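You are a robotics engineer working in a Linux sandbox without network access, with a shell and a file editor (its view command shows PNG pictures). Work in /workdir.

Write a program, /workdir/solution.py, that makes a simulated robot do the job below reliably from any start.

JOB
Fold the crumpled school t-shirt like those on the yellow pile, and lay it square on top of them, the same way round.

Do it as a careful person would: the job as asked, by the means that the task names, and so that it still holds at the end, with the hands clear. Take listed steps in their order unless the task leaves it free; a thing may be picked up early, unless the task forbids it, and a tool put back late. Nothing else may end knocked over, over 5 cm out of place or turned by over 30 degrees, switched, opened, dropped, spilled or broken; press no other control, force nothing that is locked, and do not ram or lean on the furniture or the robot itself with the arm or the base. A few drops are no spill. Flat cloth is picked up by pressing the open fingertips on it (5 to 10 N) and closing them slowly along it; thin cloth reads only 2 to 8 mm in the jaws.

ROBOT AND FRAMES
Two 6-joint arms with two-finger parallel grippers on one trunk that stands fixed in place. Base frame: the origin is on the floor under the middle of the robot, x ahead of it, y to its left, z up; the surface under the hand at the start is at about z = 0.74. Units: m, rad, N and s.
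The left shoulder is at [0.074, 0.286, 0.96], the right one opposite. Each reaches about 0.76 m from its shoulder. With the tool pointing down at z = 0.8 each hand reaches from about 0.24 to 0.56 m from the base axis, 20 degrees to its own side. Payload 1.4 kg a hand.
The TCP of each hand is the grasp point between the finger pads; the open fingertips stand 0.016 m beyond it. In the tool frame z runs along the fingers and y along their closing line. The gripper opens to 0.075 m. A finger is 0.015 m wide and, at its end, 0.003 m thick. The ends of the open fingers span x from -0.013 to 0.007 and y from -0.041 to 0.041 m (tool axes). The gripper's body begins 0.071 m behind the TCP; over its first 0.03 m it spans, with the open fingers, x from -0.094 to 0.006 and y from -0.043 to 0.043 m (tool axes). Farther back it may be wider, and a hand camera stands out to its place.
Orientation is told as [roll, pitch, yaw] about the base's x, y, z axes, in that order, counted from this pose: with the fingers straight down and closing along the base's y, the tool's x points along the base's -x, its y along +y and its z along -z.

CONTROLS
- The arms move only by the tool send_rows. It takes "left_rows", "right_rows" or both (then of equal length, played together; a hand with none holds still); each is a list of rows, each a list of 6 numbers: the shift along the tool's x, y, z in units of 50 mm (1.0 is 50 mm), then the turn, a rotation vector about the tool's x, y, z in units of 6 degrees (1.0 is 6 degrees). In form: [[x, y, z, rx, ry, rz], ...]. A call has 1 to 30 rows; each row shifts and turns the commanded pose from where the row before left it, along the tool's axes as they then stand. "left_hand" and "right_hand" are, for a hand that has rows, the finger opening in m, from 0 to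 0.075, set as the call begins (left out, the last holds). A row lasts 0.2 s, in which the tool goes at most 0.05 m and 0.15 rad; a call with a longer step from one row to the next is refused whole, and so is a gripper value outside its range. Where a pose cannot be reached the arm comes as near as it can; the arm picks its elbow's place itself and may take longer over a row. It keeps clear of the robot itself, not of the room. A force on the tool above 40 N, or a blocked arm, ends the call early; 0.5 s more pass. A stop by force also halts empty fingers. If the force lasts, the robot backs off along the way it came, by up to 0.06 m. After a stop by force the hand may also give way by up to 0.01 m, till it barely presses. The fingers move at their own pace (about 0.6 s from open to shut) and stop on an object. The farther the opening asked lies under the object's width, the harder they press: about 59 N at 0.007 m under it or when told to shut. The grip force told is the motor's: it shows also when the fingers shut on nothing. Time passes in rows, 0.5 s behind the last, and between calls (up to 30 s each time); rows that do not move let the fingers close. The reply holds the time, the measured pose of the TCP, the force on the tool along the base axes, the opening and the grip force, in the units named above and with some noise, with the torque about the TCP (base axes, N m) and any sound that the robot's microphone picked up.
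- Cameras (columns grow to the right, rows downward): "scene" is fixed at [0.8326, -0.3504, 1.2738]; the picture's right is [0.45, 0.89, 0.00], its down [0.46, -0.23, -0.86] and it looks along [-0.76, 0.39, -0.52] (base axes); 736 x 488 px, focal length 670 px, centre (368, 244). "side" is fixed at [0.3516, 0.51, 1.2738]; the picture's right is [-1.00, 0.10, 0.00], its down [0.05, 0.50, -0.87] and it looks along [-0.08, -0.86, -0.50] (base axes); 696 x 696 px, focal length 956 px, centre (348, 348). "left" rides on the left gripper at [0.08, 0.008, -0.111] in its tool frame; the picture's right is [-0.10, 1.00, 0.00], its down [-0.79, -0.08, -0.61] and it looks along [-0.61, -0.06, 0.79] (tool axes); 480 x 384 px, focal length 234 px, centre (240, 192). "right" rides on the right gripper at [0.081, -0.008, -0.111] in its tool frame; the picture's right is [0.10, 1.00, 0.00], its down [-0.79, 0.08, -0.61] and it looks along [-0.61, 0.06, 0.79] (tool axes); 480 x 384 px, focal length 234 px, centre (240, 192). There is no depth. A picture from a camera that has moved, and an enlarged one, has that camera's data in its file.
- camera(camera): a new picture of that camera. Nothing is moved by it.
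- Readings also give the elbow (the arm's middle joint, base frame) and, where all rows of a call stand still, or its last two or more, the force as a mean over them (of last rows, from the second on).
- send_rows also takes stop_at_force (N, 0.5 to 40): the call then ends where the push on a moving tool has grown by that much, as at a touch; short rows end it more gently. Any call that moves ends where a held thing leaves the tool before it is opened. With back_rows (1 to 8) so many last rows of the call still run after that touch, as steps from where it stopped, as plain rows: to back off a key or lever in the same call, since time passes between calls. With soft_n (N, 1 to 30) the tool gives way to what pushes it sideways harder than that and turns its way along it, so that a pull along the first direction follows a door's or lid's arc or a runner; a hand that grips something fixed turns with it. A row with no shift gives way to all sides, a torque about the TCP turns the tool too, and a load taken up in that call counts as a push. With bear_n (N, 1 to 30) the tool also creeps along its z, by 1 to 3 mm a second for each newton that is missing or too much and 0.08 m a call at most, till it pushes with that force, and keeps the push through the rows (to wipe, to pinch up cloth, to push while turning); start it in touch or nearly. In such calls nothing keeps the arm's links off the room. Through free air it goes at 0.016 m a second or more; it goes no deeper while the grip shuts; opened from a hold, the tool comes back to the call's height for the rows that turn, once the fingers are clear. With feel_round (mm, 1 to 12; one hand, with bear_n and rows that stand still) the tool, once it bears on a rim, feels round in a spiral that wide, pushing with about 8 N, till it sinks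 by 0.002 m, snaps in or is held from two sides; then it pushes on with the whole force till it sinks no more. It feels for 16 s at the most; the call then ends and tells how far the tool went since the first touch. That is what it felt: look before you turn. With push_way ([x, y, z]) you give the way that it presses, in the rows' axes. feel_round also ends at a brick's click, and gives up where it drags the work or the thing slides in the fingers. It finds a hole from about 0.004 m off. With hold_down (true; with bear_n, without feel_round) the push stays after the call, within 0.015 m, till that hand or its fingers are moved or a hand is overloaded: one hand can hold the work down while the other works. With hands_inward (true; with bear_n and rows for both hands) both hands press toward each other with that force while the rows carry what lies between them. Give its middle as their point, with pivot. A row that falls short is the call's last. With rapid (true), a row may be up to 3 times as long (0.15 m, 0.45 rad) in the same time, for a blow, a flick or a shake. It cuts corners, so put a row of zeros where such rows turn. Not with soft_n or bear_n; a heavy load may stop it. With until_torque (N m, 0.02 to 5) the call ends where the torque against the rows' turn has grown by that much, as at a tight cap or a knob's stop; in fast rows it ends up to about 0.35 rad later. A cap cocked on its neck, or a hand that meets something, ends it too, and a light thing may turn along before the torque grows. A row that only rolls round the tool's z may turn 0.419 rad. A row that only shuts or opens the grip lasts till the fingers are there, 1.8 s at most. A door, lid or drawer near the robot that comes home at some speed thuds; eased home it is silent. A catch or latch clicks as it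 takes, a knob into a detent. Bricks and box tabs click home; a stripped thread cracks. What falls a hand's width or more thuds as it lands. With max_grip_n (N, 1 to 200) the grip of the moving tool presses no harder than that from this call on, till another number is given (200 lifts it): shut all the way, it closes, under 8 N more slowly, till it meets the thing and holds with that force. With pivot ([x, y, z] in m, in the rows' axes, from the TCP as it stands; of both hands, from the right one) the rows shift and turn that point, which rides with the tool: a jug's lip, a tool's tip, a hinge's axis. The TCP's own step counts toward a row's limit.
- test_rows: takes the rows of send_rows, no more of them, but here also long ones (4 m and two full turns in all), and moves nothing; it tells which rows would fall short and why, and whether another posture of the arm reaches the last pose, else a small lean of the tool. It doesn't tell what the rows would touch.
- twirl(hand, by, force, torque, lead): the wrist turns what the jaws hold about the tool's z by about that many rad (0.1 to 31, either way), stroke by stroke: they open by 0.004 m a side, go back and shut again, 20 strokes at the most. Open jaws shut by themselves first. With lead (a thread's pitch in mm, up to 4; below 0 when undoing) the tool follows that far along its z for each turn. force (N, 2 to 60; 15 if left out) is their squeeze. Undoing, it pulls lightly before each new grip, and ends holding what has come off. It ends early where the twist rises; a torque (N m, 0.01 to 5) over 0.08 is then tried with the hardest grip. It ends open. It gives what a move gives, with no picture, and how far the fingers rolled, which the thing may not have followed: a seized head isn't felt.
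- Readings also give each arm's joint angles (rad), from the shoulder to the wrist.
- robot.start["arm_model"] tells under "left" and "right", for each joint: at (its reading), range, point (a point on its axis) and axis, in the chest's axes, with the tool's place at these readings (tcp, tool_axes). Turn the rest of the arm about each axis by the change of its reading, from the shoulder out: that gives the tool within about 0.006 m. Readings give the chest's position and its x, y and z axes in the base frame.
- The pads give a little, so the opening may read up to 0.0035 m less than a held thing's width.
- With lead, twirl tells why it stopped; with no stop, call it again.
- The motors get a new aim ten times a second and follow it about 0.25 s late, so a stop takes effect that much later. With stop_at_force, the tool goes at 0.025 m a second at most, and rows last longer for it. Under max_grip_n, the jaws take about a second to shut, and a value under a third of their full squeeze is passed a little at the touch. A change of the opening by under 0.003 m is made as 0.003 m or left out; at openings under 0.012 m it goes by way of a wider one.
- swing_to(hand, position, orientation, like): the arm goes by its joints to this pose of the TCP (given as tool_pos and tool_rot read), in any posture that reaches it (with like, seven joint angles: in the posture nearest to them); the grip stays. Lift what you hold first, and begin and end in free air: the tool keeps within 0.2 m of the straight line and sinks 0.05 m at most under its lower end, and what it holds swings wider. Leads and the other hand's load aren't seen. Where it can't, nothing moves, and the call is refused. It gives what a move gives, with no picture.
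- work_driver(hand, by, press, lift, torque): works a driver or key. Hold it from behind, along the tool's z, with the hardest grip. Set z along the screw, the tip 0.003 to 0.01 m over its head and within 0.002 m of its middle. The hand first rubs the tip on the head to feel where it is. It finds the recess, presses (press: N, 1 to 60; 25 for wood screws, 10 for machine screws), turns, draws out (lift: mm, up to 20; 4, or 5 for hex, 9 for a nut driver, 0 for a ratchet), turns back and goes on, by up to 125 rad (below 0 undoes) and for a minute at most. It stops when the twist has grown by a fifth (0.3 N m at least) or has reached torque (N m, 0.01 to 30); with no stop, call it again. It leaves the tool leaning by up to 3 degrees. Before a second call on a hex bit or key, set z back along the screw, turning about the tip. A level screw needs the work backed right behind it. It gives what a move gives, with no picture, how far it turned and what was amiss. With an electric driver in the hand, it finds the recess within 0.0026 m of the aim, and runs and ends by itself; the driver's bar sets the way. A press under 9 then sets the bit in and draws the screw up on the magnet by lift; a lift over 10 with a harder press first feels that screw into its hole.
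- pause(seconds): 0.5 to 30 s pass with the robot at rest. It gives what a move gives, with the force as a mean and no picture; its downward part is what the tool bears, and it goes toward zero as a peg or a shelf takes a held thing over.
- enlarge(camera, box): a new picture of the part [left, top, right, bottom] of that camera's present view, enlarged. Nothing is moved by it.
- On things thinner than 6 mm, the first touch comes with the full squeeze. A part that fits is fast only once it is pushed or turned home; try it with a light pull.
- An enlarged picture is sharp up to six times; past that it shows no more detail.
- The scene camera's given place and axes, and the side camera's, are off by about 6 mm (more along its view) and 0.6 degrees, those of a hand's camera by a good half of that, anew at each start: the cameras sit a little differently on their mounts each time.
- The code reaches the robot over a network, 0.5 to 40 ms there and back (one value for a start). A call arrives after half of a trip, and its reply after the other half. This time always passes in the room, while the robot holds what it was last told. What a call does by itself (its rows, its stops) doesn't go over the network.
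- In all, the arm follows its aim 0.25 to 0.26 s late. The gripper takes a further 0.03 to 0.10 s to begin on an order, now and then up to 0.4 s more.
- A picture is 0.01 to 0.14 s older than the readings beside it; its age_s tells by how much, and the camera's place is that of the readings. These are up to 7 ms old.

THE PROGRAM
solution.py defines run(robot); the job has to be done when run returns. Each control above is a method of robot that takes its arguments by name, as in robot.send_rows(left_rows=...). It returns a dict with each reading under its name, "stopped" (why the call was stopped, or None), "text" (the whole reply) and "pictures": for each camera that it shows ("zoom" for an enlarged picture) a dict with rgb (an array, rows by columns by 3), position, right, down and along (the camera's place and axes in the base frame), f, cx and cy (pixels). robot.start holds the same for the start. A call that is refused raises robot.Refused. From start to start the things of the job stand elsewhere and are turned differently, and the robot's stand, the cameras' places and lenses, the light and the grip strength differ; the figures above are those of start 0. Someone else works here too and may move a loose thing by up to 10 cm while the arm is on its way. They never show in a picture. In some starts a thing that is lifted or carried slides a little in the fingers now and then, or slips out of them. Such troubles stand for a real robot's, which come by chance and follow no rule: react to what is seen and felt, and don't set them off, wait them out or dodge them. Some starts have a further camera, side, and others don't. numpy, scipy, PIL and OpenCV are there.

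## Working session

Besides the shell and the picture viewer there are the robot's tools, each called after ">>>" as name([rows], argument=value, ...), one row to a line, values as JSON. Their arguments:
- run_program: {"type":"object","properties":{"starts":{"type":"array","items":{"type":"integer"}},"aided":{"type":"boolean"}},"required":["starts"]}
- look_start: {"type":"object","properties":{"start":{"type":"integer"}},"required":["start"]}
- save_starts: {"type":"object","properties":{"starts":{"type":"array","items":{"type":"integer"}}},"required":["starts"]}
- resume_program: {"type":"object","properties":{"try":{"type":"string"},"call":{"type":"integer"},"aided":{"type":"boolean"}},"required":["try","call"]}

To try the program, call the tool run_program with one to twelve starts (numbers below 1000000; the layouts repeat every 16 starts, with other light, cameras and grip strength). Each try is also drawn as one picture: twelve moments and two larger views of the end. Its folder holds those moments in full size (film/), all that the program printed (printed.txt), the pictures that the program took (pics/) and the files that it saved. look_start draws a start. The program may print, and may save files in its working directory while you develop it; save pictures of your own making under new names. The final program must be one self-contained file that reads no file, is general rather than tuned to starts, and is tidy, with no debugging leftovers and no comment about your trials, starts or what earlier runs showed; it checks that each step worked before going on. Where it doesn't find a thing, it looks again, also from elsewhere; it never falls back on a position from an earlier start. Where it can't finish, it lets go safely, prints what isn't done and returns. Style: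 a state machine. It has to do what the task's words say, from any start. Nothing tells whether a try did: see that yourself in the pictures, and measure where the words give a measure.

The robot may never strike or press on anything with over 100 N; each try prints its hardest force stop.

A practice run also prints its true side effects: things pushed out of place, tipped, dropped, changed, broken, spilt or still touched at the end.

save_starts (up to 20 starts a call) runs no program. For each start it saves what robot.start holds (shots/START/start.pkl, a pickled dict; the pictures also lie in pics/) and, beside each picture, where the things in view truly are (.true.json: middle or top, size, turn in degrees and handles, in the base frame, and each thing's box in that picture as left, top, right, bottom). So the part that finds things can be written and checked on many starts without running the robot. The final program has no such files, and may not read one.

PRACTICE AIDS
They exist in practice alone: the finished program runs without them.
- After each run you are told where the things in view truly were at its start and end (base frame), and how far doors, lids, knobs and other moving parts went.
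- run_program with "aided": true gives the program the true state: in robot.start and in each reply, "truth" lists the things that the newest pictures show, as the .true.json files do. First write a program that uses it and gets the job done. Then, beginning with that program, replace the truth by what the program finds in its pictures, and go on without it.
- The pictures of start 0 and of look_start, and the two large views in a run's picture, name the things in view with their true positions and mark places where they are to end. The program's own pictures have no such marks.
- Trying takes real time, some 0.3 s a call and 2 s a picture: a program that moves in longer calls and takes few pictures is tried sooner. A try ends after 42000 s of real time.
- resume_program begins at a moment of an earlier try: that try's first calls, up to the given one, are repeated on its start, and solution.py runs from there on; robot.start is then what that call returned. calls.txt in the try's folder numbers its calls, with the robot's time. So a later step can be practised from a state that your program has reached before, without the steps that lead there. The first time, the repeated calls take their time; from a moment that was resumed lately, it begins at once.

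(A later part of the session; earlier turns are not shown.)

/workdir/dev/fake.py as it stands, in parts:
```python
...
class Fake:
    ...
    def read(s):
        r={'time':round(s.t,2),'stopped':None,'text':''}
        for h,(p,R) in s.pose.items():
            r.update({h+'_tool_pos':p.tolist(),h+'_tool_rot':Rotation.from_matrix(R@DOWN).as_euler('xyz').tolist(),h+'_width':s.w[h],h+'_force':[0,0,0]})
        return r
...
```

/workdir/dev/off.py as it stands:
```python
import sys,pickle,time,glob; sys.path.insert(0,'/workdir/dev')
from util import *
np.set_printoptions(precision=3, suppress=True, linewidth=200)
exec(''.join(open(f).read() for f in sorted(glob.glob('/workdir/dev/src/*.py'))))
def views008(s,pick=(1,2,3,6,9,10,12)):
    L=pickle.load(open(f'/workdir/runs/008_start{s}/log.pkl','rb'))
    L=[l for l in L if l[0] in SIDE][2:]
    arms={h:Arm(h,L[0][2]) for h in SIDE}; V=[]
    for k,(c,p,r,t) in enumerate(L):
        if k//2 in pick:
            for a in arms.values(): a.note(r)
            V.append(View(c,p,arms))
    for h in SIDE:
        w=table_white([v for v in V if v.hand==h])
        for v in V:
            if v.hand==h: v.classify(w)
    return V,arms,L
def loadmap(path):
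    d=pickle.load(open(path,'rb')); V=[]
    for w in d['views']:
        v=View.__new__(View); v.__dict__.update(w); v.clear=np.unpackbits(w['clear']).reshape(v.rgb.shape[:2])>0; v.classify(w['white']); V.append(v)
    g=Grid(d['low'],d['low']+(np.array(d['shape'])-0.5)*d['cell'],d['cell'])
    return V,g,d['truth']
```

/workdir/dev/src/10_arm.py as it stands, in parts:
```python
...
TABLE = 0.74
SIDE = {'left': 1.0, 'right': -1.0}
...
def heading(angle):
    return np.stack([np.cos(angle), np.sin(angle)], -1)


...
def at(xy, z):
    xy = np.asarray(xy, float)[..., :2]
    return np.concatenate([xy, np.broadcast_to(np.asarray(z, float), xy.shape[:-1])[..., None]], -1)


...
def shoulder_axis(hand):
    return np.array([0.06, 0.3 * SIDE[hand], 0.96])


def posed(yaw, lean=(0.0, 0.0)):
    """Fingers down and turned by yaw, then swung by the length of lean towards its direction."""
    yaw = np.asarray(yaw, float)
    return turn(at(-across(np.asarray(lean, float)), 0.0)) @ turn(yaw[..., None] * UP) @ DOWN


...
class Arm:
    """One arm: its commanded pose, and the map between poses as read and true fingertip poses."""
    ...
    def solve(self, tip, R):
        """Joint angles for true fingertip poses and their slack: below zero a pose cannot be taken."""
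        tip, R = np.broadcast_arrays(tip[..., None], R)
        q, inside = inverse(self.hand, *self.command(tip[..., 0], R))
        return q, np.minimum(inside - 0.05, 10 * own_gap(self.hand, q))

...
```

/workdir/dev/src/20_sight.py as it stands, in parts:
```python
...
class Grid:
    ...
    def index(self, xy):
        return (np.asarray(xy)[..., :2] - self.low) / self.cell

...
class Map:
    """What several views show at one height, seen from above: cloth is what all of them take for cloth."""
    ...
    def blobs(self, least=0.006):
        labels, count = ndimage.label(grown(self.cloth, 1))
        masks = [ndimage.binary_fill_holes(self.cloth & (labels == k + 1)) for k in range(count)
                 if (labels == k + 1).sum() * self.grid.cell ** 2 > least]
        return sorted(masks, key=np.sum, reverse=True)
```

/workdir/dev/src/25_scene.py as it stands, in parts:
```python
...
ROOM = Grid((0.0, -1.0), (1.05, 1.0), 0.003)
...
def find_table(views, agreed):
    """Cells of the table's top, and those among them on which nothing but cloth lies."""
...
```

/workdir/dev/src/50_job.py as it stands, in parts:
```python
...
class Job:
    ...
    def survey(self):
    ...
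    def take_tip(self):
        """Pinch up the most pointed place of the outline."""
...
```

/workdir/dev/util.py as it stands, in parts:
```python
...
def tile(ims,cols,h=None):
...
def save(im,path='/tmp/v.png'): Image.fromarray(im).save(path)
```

View /tmp/v.png

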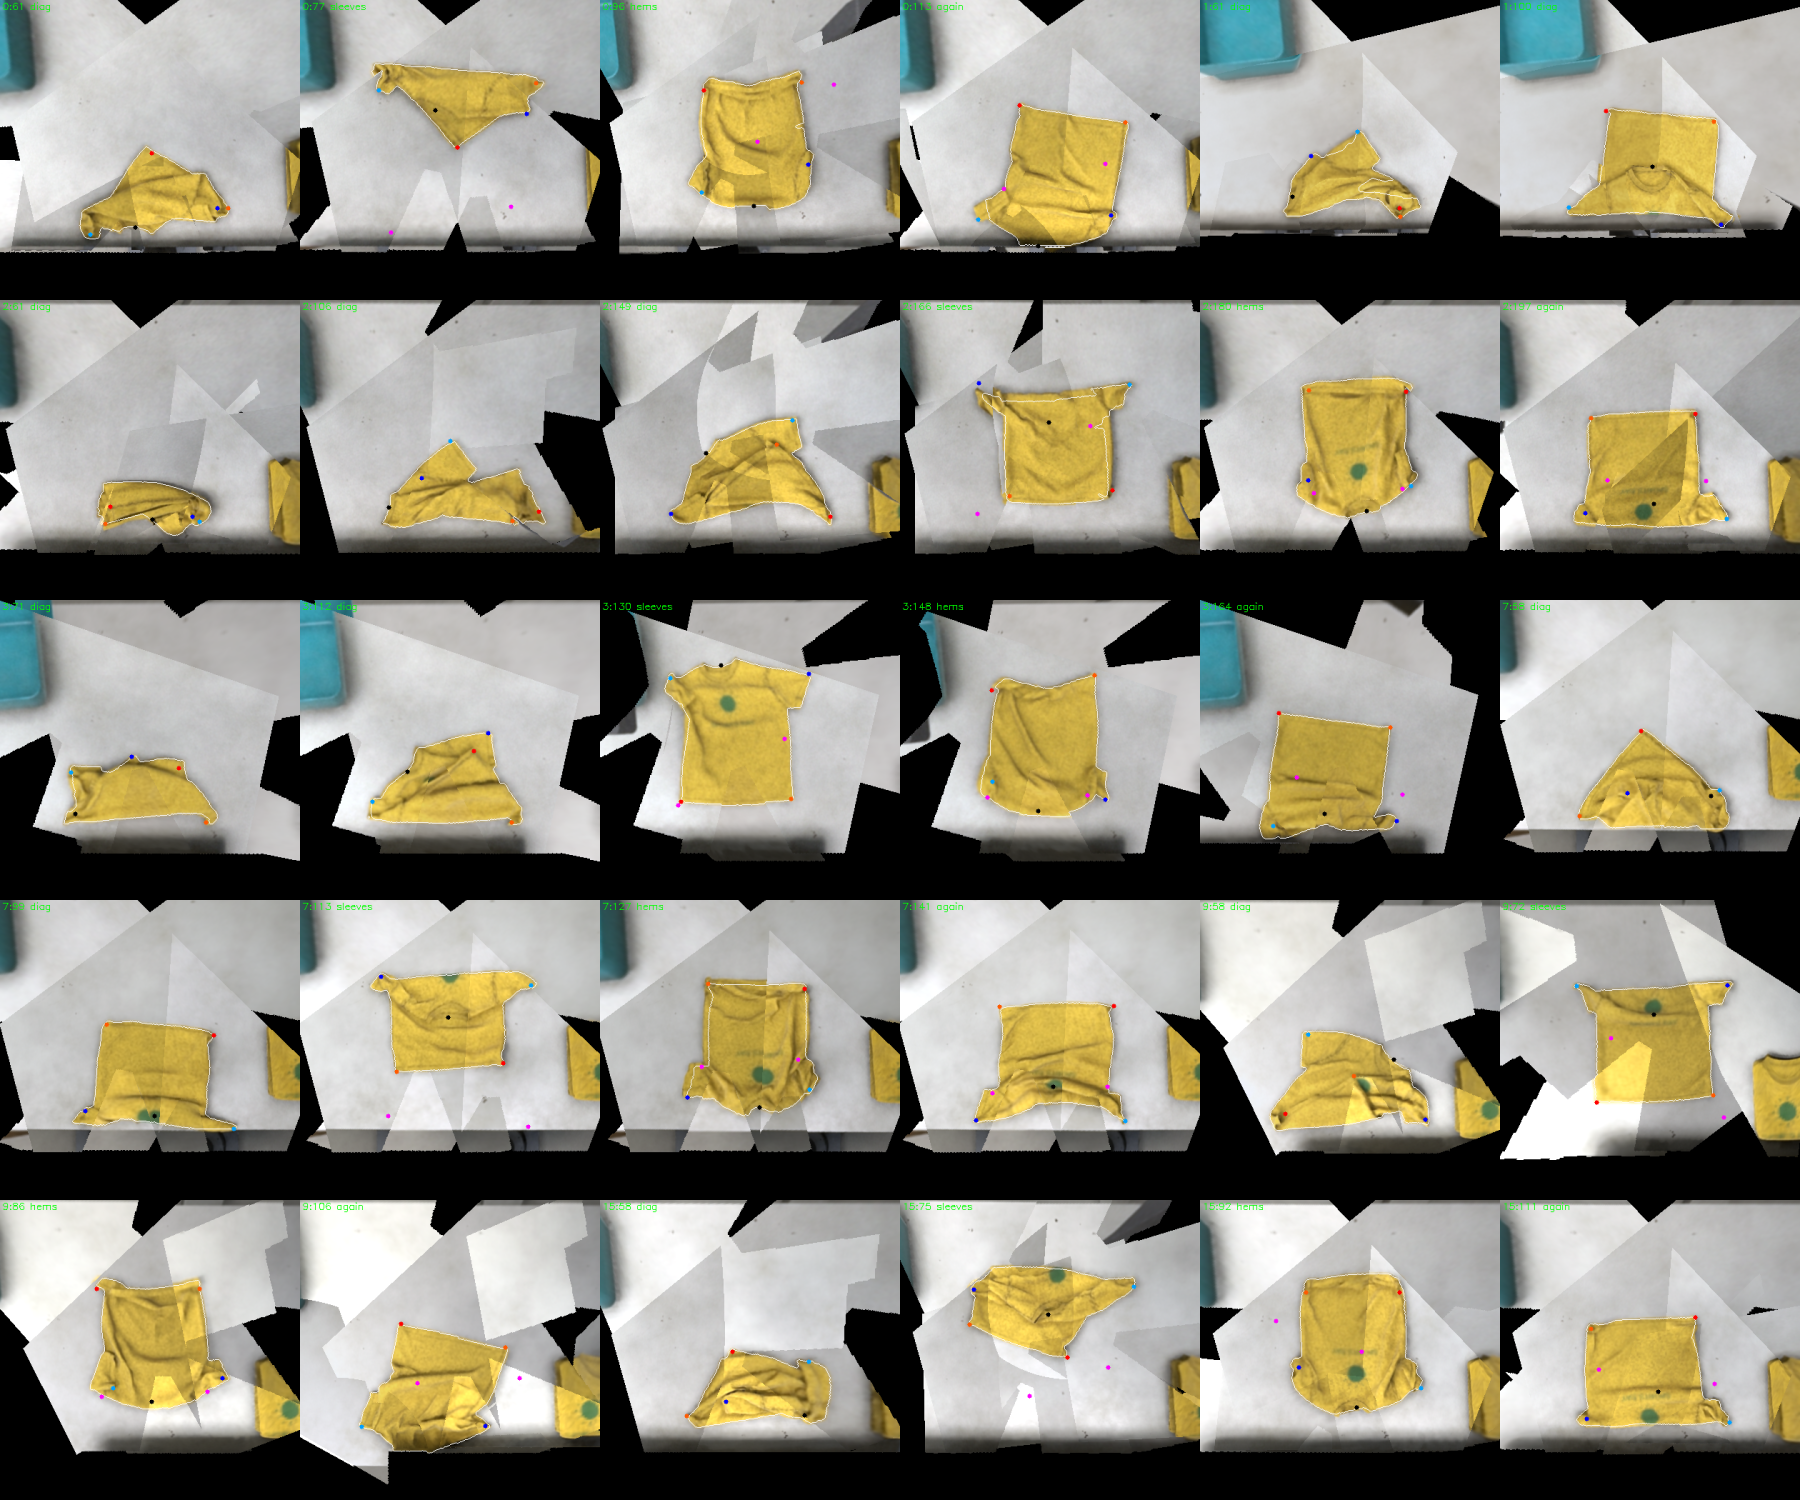

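```bash
cd /workdir; which gcc cc g++ clang tcc rustc go as ld; python3 -c "import numba" ; python3 -c "import mujoco"; python3 -m pip list 2>/dev/null | head -30; ls shots/0 shots/0/pics; cat shots/0/pics/*scene*.true.json | head -c 2500; echo; cat runs/009_start0/printed.txt | tail -20
```

```text
shots/0:
pics
start.pkl

shots/0/pics:
000_left.json
000_left.png
000_left.true.json
000_right.json
000_right.png
000_right.true.json
000_scene.json
000_scene.png
000_scene.true.json
000_side.json
000_side.png
000_side.true.json
{"time_s": 0.0, "things": [{"name": "yellow school t-shirt", "centre": [0.441, -0.003, 0.77], "corners": [[0.333, 0.01, 0.742], [0.394, -0.091, 0.775], [0.53, -0.048, 0.79], [0.451, 0.125, 0.758]], "top_z": 0.818, "own_corners": [[0.405, 0.003, 0.741], [0.405, 0.061, 0.742], [0.392, 0.022, 0.763], [0.475, 0.002, 0.741]], "lies_open": 0.21, "neck": [0.464, 0.065, 0.743], "box": [399, 350, 598, 488]}, {"name": "folded school t-shirt", "centre": [0.355, -0.465, 0.771], "size": [0.189, 0.229, 0.021], "yaw": -89.0, "tilt": 0, "foot_top_z": [0.761, 0.782], "box": [0, 409, 102, 488]}, {"name": "folded school t-shirt", "centre": [0.365, -0.461, 0.75], "size": [0.189, 0.229, 0.021], "yaw": -91.0, "tilt": 0, "foot_top_z": [0.738, 0.762], "box": [82, 426, 109, 488]}]}which: no gcc in (/usr/local/sbin:/usr/local/bin:/usr/sbin:/usr/bin:/sbin:/bin)
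which: no cc in (/usr/local/sbin:/usr/local/bin:/usr/sbin:/usr/bin:/sbin:/bin)
which: no g++ in (/usr/local/sbin:/usr/local/bin:/usr/sbin:/usr/bin:/sbin:/bin)
which: no clang in (/usr/local/sbin:/usr/local/bin:/usr/sbin:/usr/bin:/sbin:/bin)
which: no tcc in (/usr/local/sbin:/usr/local/bin:/usr/sbin:/usr/bin:/sbin:/bin)
which: no rustc in (/usr/local/sbin:/usr/local/bin:/usr/sbin:/usr/bin:/sbin:/bin)
which: no go in (/usr/local/sbin:/usr/local/bin:/usr/sbin:/usr/bin:/sbin:/bin)
which: no as in (/usr/local/sbin:/usr/local/bin:/usr/sbin:/usr/bin:/sbin:/bin)
which: no ld in (/usr/local/sbin:/usr/local/bin:/usr/sbin:/usr/bin:/sbin:/bin)
Traceback (most recent call last):
  File "<string>", line 1, in <module>
    import numba
ModuleNotFoundError: No module named 'numba'
```

```bash
cd /workdir; head -c 6000 runs/009_start3/log.txt | tail -c 3500; echo ....; grep -n "sleeves" -B22 runs/009_start3/log.txt | tail -30 | cut -c1-260
```

```text
nd'] 
[29 31s 116] SETBACK the fingers shut on nothing
   30 32.2s dt1.3 real4 l n1 tip[0.302 0.335 0.98 ] lag[ 2.  1. -0.] F[1.7, 0.3, 0.0] w0.0751 | r n1 tip[ 0.388 -0.396  0.741] lag[29. -5. 12.] F[5.5, -2.1, 10.0] w0.0739 ['left_hand', 'right_hand'] 
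   31 33.4s dt1.2 real3 r n3 tip[ 0.358 -0.39   0.853] lag[0. 0. 0.] F[-0.6, 0.5, -2.0] w0.0745 [] 
   32 37.9s dt4.5 real13 l n19 tip[0.387 0.106 1.111] lag[0. 0. 0.] F[-2.5, 1.4, -4.0] w0.0751 | r n19 tip[ 0.354 -0.082  1.091] lag[-0.  2. -2.] F[1.9, 4.2, 1.9] w0.0745 ['rapid', 'right_hand', 'left_hand'] 
[34 38s 138] STATE take_tip
   35 39.5s dt1.6 real4 l n3 tip[0.386 0.106 1.111] lag[-0. -0. -0.] F[1.8, -0.5, 2.0] w0.0751 | r n3 tip[ 0.319 -0.171  1.104] lag[ 0. -0.  0.] F[0.9, 0.8, 1.7] w0.0745 ['rapid', 'right_hand', 'left_hand'] 
[37 40s 145] heap truth [[0.375, -0.275, 0.741], [0.378, -0.217, 0.742], [0.364, -0.256, 0.763], [0.445, -0.278, 0.741]] [0.437, -0.215, 0.743] 0.21 0.818
   38 42.0s dt2.5 real7 l n6 tip[0.3   0.333 0.982] lag[ 1. -0.  1.] F[1.9, 0.1, 0.8] w0.0751 ['rapid'] 
   39 45.2s dt3.2 real8 r n13 tip[ 0.49  -0.348  0.812] lag[ 1. -1.  1.] F[-6.6, 1.3, -0.3] w0.0394 ['rapid', 'right_hand'] 
   40 46.4s dt1.2 real50 r n3 tip[ 0.49  -0.348  0.748] lag[ 1. -1.  1.] F[1.8, -0.3, 0.5] w0.0394 [] 
   41 47.5s dt1.1 real53 r n3 tip[ 0.49  -0.347  0.741] lag[ 1. -1. -6.] F[-2.9, -0.1, 0.9] w0.0394 ['bear_n', 'push_way'] 
   42 49.5s dt2.0 real102 r n3 tip[ 0.49  -0.347  0.739] lag[ 1. -0. -8.] F[0.5, 0.9, 7.2] w0.0017 ['bear_n', 'push_way', 'right_hand'] 
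[42 50s 365] STATE trail
   43 53.0s dt3.5 real136 r n15 tip[ 0.3   -0.06   1.221] lag[0. 0. 0.] F[-0.4, -0.8, -0.7] w0.0017 [] 
   44 54.6s dt1.6 real50 r n5 tip[ 0.299 -0.057  1.224] lag[-0.  1.  2.] F[-1.7, -0.1, -3.3] w0.0017 ['rapid'] 
   45 58.1s dt3.5 real131 r n15 tip[ 0.586 -0.422  0.781] lag[4. 8. 1.] F[-6.1, 2.1, 0.2] w0.0017 [] 
   46 60.6s dt2.5 real88 l n8 tip[ 0.337 -0.003  1.187] lag[ 0. -2.  0.] F[3.4, -1.5, 5.1] w0.0751 ['rapid', 'left_hand'] 
[47 61s 771] span 0.309
[47 61s 771] trail truth [[0.445, -0.277, 0.742], [0.366, -0.18, 0.742], [0.415, -0.149, 0.747], [0.467, -0.377, 0.741]] [0.523, -0.27, 0.741] 0.35 0.807
   48 62.1s dt1.5 real54 r n1 tip[ 0.587 -0.423  0.781] lag[4. 8. 1.] F[-4.4, 1.4, 1.1] w0.0299 ['right_hand'] 
   49 63.1s dt1.0 real16 r n2 tip[ 0.584 -0.425  0.848] lag[0. 0. 0.] F[-1.8, 0.7, -2.1] w0.0299 [] 
   50 65.0s dt1.9 real5 l n7 tip[0.298 0.332 0.983] lag[-1. -1.  2.] F[2.8, 0.4, 2.2] w0.0751 ['rapid'] 
   51 66.5s dt1.5 real5 r n5 tip[ 0.378 -0.197  0.812] lag[ 0. -1.  1.] F[3.3, 0.2, -1.3] w0.0397 ['rapid', 'right_hand'] 
   52 67.7s dt1.2 real14 r n3 tip[ 0.378 -0.196  0.749] lag[-0. -2.  2.] F[0.5, 1.2, 1.5] w0.0397 [] 
   53 68.8s dt1.1 real35 r n3 tip[ 0.378 -0.196  0.743] lag[-1. -2. -4.] F[-1.1, -0.6, 1.7] w0.0397 ['bear_n', 'push_way'] 
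   54 74.8s dt6.0 real163 r n3 tip[ 0.377 -0.195  0.741] lag[-1. -1. -6.] F[0.0, -0.7, 8.6] w0.0038 ['bear_n', 'push_way', 'right_hand'] 
[54 75s 1064] STATE trail
   55 77.9s dt3.1 real91 r n13 tip[ 0.298 -0.057  1.226] lag[0. 0. 0.] F[0.4, 0.2, -1.3] w0.0035 [] 
   56 79.5s dt1.6 real34 r n5 tip[ 0.301 -0.058  1.226] lag[ 2. -1. -0.] F[-1.0, 0.1, -2.8] w0.0035 ['rapid'] 
   57 83.1s dt3.6 real101 r n15 tip[ 0.581 -0.432  0.782] lag[1. 2. 1.] F[-8.2, 2.0, 0.2] w0.0032 [] 
   58 85.4s dt2.3 real75 l n8 tip[0.337 0.002 1.184] lag[ 0.  1. -2.] F[-2.6, 0.0, -2.6] w0.0751 ['rapid', 'left_hand'] 
[59 85s 1367] span 0.393
[59 85s 1367] tr....
110-[112 179s 3114] diag truth [[0.429, -0.275, 0.752], [0.23, -0.38, 0.742], [0.479, -0.314, 0.742], [0.288, 0.009, 0.741]] [0.372, -0.089, 0.742] 0.48 0.787
111-[112 179s 3114] STATE after_open
112-[112 179s 3114] relay left [0.288 0.009] [ 0.276 -0.007] 0.002
113-[112 179s 3114] relay right [ 0.479 -0.314] [ 0.462 -0.305] 0.001
114-[112 179s 3114] travel conflict [ 0.038  0.012 -0.008 -0.016 -0.016 -0.01   0.004  0.012  0.029  0.049  0.067  0.086  0.106  0.126  0.131  0.142]
115-   113 182.1s dt3.3 real7 l n12 tip[0.297 0.334 0.981] lag[-1.  1.  1.] F[1.3, 1.0, 0.9] w0.0751 | r n12 tip[ 0.301 -0.333  0.984] lag[1. 0. 2.] F[-2.2, 0.1, -0.1] w0.0751 ['rapid'] 
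116-   114 184.6s dt2.5 real5 l n10 tip[ 0.277 -0.007  0.811] lag[ 0. -0.  1.] F[-0.7, -0.7, 1.5] w0.04 ['rapid', 'left_hand'] 
117-   115 185.9s dt1.3 real3 r n4 tip[ 0.466 -0.308  0.812] lag[ 2. -2.  1.] F[-5.4, 0.8, 0.5] w0.04 ['rapid', 'right_hand'] 
118-   116 187.1s dt1.2 real10 l n3 tip[ 0.276 -0.008  0.75 ] lag[-0. -1.  3.] F[-0.1, 0.5, 2.2] w0.04 | r n3 tip[ 0.462 -0.305  0.747] lag[-0.  1.  0.] F[-0.1, -0.9, 1.6] w0.04 [] 
119-   117 188.2s dt1.1 real26 l n3 tip[ 0.276 -0.008  0.746] lag[-1. -1. -1.] F[-2.5, 1.4, 8.0] w0.04 ['bear_n', 'push_way'] 
120-   118 190.5s dt2.3 real73 l n3 tip[ 0.276 -0.006  0.746] lag[-1.  1. -1.] F[-1.3, 0.8, 8.5] w0.0038 ['bear_n', 'push_way', 'left_hand'] 
121-   119 191.7s dt1.2 real33 r n3 tip[ 0.461 -0.305  0.741] lag[-1.  1. -7.] F[-2.1, -0.7, 3.1] w0.04 ['bear_n', 'push_way'] 
122-   120 194.2s dt2.5 real87 r n3 tip[ 0.459 -0.304  0.74 ] lag[-3.  1. -7.] F[2.5, -1.7, 8.8] w0.0029 ['bear_n', 'push_way', 'right_hand'] 
123-   121 197.2s dt3.0 real130 l n12 tip[ 0.249 -0.005  1.163] lag[0. 0. 0.] F[-0.2, 2.1, -4.7] w0.0035 | r n12 tip[ 0.249 -0.387  1.158] lag[0. 0. 0.] F[0.4, 1.2, 3.0] w0.0029 [] 
124-   122 198.7s dt1.5 real49 l n5 tip[ 0.249 -0.003  1.162] lag[ 0.  1. -0.] F[-0.6, 0.9, -2.4] w0.0035 | r n5 tip[ 0.248 -0.387  1.16 ] lag[-1.  0.  1.] F[0.0, 1.7, -2.9] w0.0029 ['rapid'] 
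125-   123 202.0s dt3.3 real93 l n13 tip[ 0.614 -0.001  0.755] lag[2. 0. 2.] F[-4.5, 0.4, 1.2] w0.0035 | r n13 tip[ 0.61  -0.393  0.759] lag[-0. -2.  4.] F[-3.2, 2.0, 0.4] w0.0029 [] 
126-   124 202.9s dt0.9 real23 l n1 tip[0.614 0.004 0.753] lag[2. 5. 0.] F[2.0, -2.5, -0.9] w0.0296 | r n1 tip[ 0.61  -0.398  0.758] lag[ 0. -6.  3.] F[0.2, -0.2, 0.2] w0.0299 ['left_hand', 'right_hand'] 
127-   125 204.1s dt1.2 real20 l n3 tip[0.612 0.006 0.851] lag[0. 0. 0.] F[0.4, -0.4, -1.3] w0.0296 | r n3 tip[ 0.612 -0.397  0.851] lag[0. 0. 0.] F[-6.8, 1.1, -0.6] w0.0299 [] 
128-[125 204s 3672] travel conflict [ 0.189  0.173  0.165  0.133  0.101  0.067  0.031  0.004 -0.012 -0.017 -0.013 -0.009  0.007  0.017  0.034  0.048]
129-   126 207.1s dt3.0 real6 l n11 tip[0.301 0.332 0.98 ] lag[ 1. -1.  0.] F[3.0, 0.7, 1.4] w0.0296 | r n11 tip[ 0.299 -0.334  0.982] lag[0. 0. 0.] F[2.3, 0.0, 0.9] w0.0299 ['rapid'] 
130-   127 210.2s dt3.1 real7 r n13 tip[ 0.355 -0.082  1.091] lag[ 0.  1. -2.] F[0.1, 1.6, 1.0] w0.0751 ['rapid', 'right_hand'] 
131-   128 212.5s dt2.3 real6 l n9 tip[0.458 0.022 1.058] lag[ 1.  1. -0.] F[3.7, -3.0, 3.2] w0.0751 ['rapid', 'left_hand'] 
132:[130 212s 3693] sleeves truth [[0.288, -0.014, 0.747], [0.295, -0.323, 0.743], [0.645, -0.373, 0.746], [0.634, 0.016, 0.755]] [0.669, -0.127, 0.742] 0.83 0.774
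```

```bash
cd /workdir; python3 -c "import mujoco; print(mujoco.__version__)"; python3 -c "
import importlib.metadata as m
print(sorted((d.metadata['Name'],d.version) for d in m.distributions()))"; nproc; python3 --version
```

```text
3.10.0
[('PyOpenGL', '3.1.10'), ('absl-py', '2.2.2'), ('etils', '1.12.0'), ('fsspec', '2024.12.0'), ('glfw', '2.10.0'), ('importlib_resources', '6.4.4'), ('mujoco', '3.10.0'), ('numpy', '2.3.5'), ('opencv-python-headless', '4.12.0.88'), ('pillow', '12.3.0'), ('scipy', '1.16.1'), ('typing_extensions', '4.15.0'), ('zipp', '3.21.0')]
2
Python 3.13.15
```

```bash
cd /workdir; cat > /tmp/t3.py <<'E'
exec(open('/workdir/dev/off.py').read())
rd={h+k:v for h in SIDE for k,v in (('_tool_pos',[.3,0,1.]),('_tool_rot',[0,0,0]),('_width',0.07))}
a=Arm('left',rd)
rs=np.arange(0.1,0.82,0.01); leans=np.radians(np.arange(-24,105,4))
for spin in (0,90):
  print('spin',spin)
  for h in (0.0,0.015,0.05,0.1,0.15,0.2,0.3,0.4,0.45,0.5,0.53,0.56,0.6):
    out=heading(-0.5); tips=at(shoulder_axis('left')[:2]+rs[:,None]*out,TABLE+h)
    R=posed(-0.5+np.radians(spin)+0*leans,out*leans[:,None])
    s=a.solve(tips[:,None],R[None])[1]; ok=(s>0.02)
    any_=ok.any(1)
    if not any_.any(): print(h,'none'); continue
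    print(h,rs[any_].min().round(2),rs[any_].max().round(2),' least lean at r:',{round(float(r),2):int(np.degrees(leans[ok[i]][np.argmin(abs(leans[ok[i]]))]).round()) for i,r in enumerate(rs) if any_[i] and i%8==0})
E
python3 /tmp/t3.py
```

```text
spin 0
0.0 0.11 0.67  least lean at r: {0.18: -16, 0.26: 0, 0.34: 0, 0.42: 0, 0.5: 4, 0.58: 24, 0.66: 40}
0.015 0.12 0.7  least lean at r: {0.18: -4, 0.26: 0, 0.34: 0, 0.42: 0, 0.5: 4, 0.58: 24, 0.66: 40}
0.05 0.13 0.74  least lean at r: {0.18: 0, 0.26: 0, 0.34: 0, 0.42: 0, 0.5: 8, 0.58: 24, 0.66: 40, 0.74: 64}
0.1 0.13 0.77  least lean at r: {0.18: 0, 0.26: 0, 0.34: 0, 0.42: 0, 0.5: 8, 0.58: 28, 0.66: 44, 0.74: 64}
0.15 0.12 0.78  least lean at r: {0.18: 0, 0.26: 0, 0.34: 0, 0.42: 0, 0.5: 12, 0.58: 28, 0.66: 48, 0.74: 68}
0.2 0.1 0.78  least lean at r: {0.1: -16, 0.18: 0, 0.26: 0, 0.34: 0, 0.42: 4, 0.5: 16, 0.58: 32, 0.66: 52, 0.74: 72}
0.3 0.1 0.78  least lean at r: {0.1: 36, 0.18: 16, 0.26: 12, 0.34: 12, 0.42: 20, 0.5: 32, 0.58: 44, 0.66: 60, 0.74: 80}
0.4 0.12 0.76  least lean at r: {0.18: 40, 0.26: 32, 0.34: 32, 0.42: 36, 0.5: 48, 0.58: 60, 0.66: 72, 0.74: 92}
0.45 0.13 0.74  least lean at r: {0.18: 52, 0.26: 44, 0.34: 44, 0.42: 44, 0.5: 56, 0.58: 68, 0.66: 80, 0.74: 104}
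0.5 0.15 0.71  least lean at r: {0.18: 60, 0.26: 52, 0.34: 52, 0.42: 56, 0.5: 64, 0.58: 76, 0.66: 88}
0.53 0.16 0.69  least lean at r: {0.18: 64, 0.26: 60, 0.34: 56, 0.42: 64, 0.5: 72, 0.58: 80, 0.66: 96}
0.56 0.17 0.67  least lean at r: {0.18: 68, 0.26: 64, 0.34: 64, 0.42: 68, 0.5: 76, 0.58: 88, 0.66: 100}
0.6 0.17 0.64  least lean at r: {0.18: 76, 0.26: 72, 0.34: 72, 0.42: 76, 0.5: 84, 0.58: 96}
spin 90
0.0 0.14 0.73  least lean at r: {0.18: -8, 0.26: 0, 0.34: 0, 0.42: 0, 0.5: 0, 0.58: 12, 0.66: 32}
0.015 0.14 0.74  least lean at r: {0.18: -4, 0.26: 0, 0.34: 0, 0.42: 0, 0.5: 0, 0.58: 16, 0.66: 32, 0.74: 60}
0.05 0.13 0.76  least lean at r: {0.18: 0, 0.26: 0, 0.34: 0, 0.42: 0, 0.5: 0, 0.58: 16, 0.66: 32, 0.74: 60}
0.1 0.13 0.77  least lean at r: {0.18: 0, 0.26: 0, 0.34: 0, 0.42: 0, 0.5: 0, 0.58: 16, 0.66: 36, 0.74: 60}
0.15 0.1 0.78  least lean at r: {0.1: -12, 0.18: 0, 0.26: 0, 0.34: 0, 0.42: 0, 0.5: 4, 0.58: 20, 0.66: 40, 0.74: 60}
0.2 0.1 0.78  least lean at r: {0.1: 0, 0.18: 0, 0.26: 0, 0.34: 0, 0.42: 0, 0.5: 8, 0.58: 24, 0.66: 40, 0.74: 64}
0.3 0.15 0.78  least lean at r: {0.18: 20, 0.26: 12, 0.34: 12, 0.42: 16, 0.5: 24, 0.58: 36, 0.66: 52, 0.74: 72}
0.4 0.18 0.76  least lean at r: {0.18: 44, 0.26: 32, 0.34: 28, 0.42: 32, 0.5: 40, 0.58: 52, 0.66: 64, 0.74: 88}
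0.45 0.19 0.74  least lean at r: {0.26: 40, 0.34: 40, 0.42: 40, 0.5: 48, 0.58: 60, 0.66: 72, 0.74: 96}
0.5 0.19 0.72  least lean at r: {0.26: 48, 0.34: 48, 0.42: 48, 0.5: 56, 0.58: 68, 0.66: 80}
0.53 0.19 0.71  least lean at r: {0.26: 56, 0.34: 52, 0.42: 56, 0.5: 64, 0.58: 72, 0.66: 88}
0.56 0.19 0.69  least lean at r: {0.26: 60, 0.34: 56, 0.42: 60, 0.5: 68, 0.58: 80, 0.66: 92}
0.6 0.19 0.66  least lean at r: {0.26: 68, 0.34: 64, 0.42: 68, 0.5: 76, 0.58: 88, 0.66: 104}
```

```bash
cd /workdir; cat > /tmp/t4.py <<'E'
exec(open('/workdir/dev/off.py').read())
ims=[]
for s in (0,1,3,5,9,10,12,4):
    V,g,t=loadmap(glob.glob(f'/workdir/runs/009_start{s}/m*survey.pkl')[0])
    ch=Map(V,ROOM)
    st=glob.glob(f'/workdir/runs/009_start{s}/state*take_tip.pkl')
    agreed=np.array([ROOM.xy[ch.blobs()[0]].mean(0)])
    table,bare=find_table(V,agreed)
    im=np.ascontiguousarray(np.clip(ch.colour*215,0,255).astype('u1'))
    for m,c in ((table,(255,0,0)),(bare,(0,0,255))):
        cv2.drawContours(im,cv2.findContours(m.astype('u1'),cv2.RETR_LIST,cv2.CHAIN_APPROX_NONE)[0],-1,c,1)
    for h in SIDE:
        cv2.circle(im,tuple(int(v) for v in ROOM.index(shoulder_axis(h))[::-1]),int(0.66/0.003),(0,255,0),1)
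    im=np.ascontiguousarray(im[::-1,::-1]); cv2.putText(im,str(s),(5,20),0,0.7,(255,0,255),2); ims.append(im)
save(tile(ims,2,330))
E
python3 /tmp/t4.py
```

```text
(no output)
```

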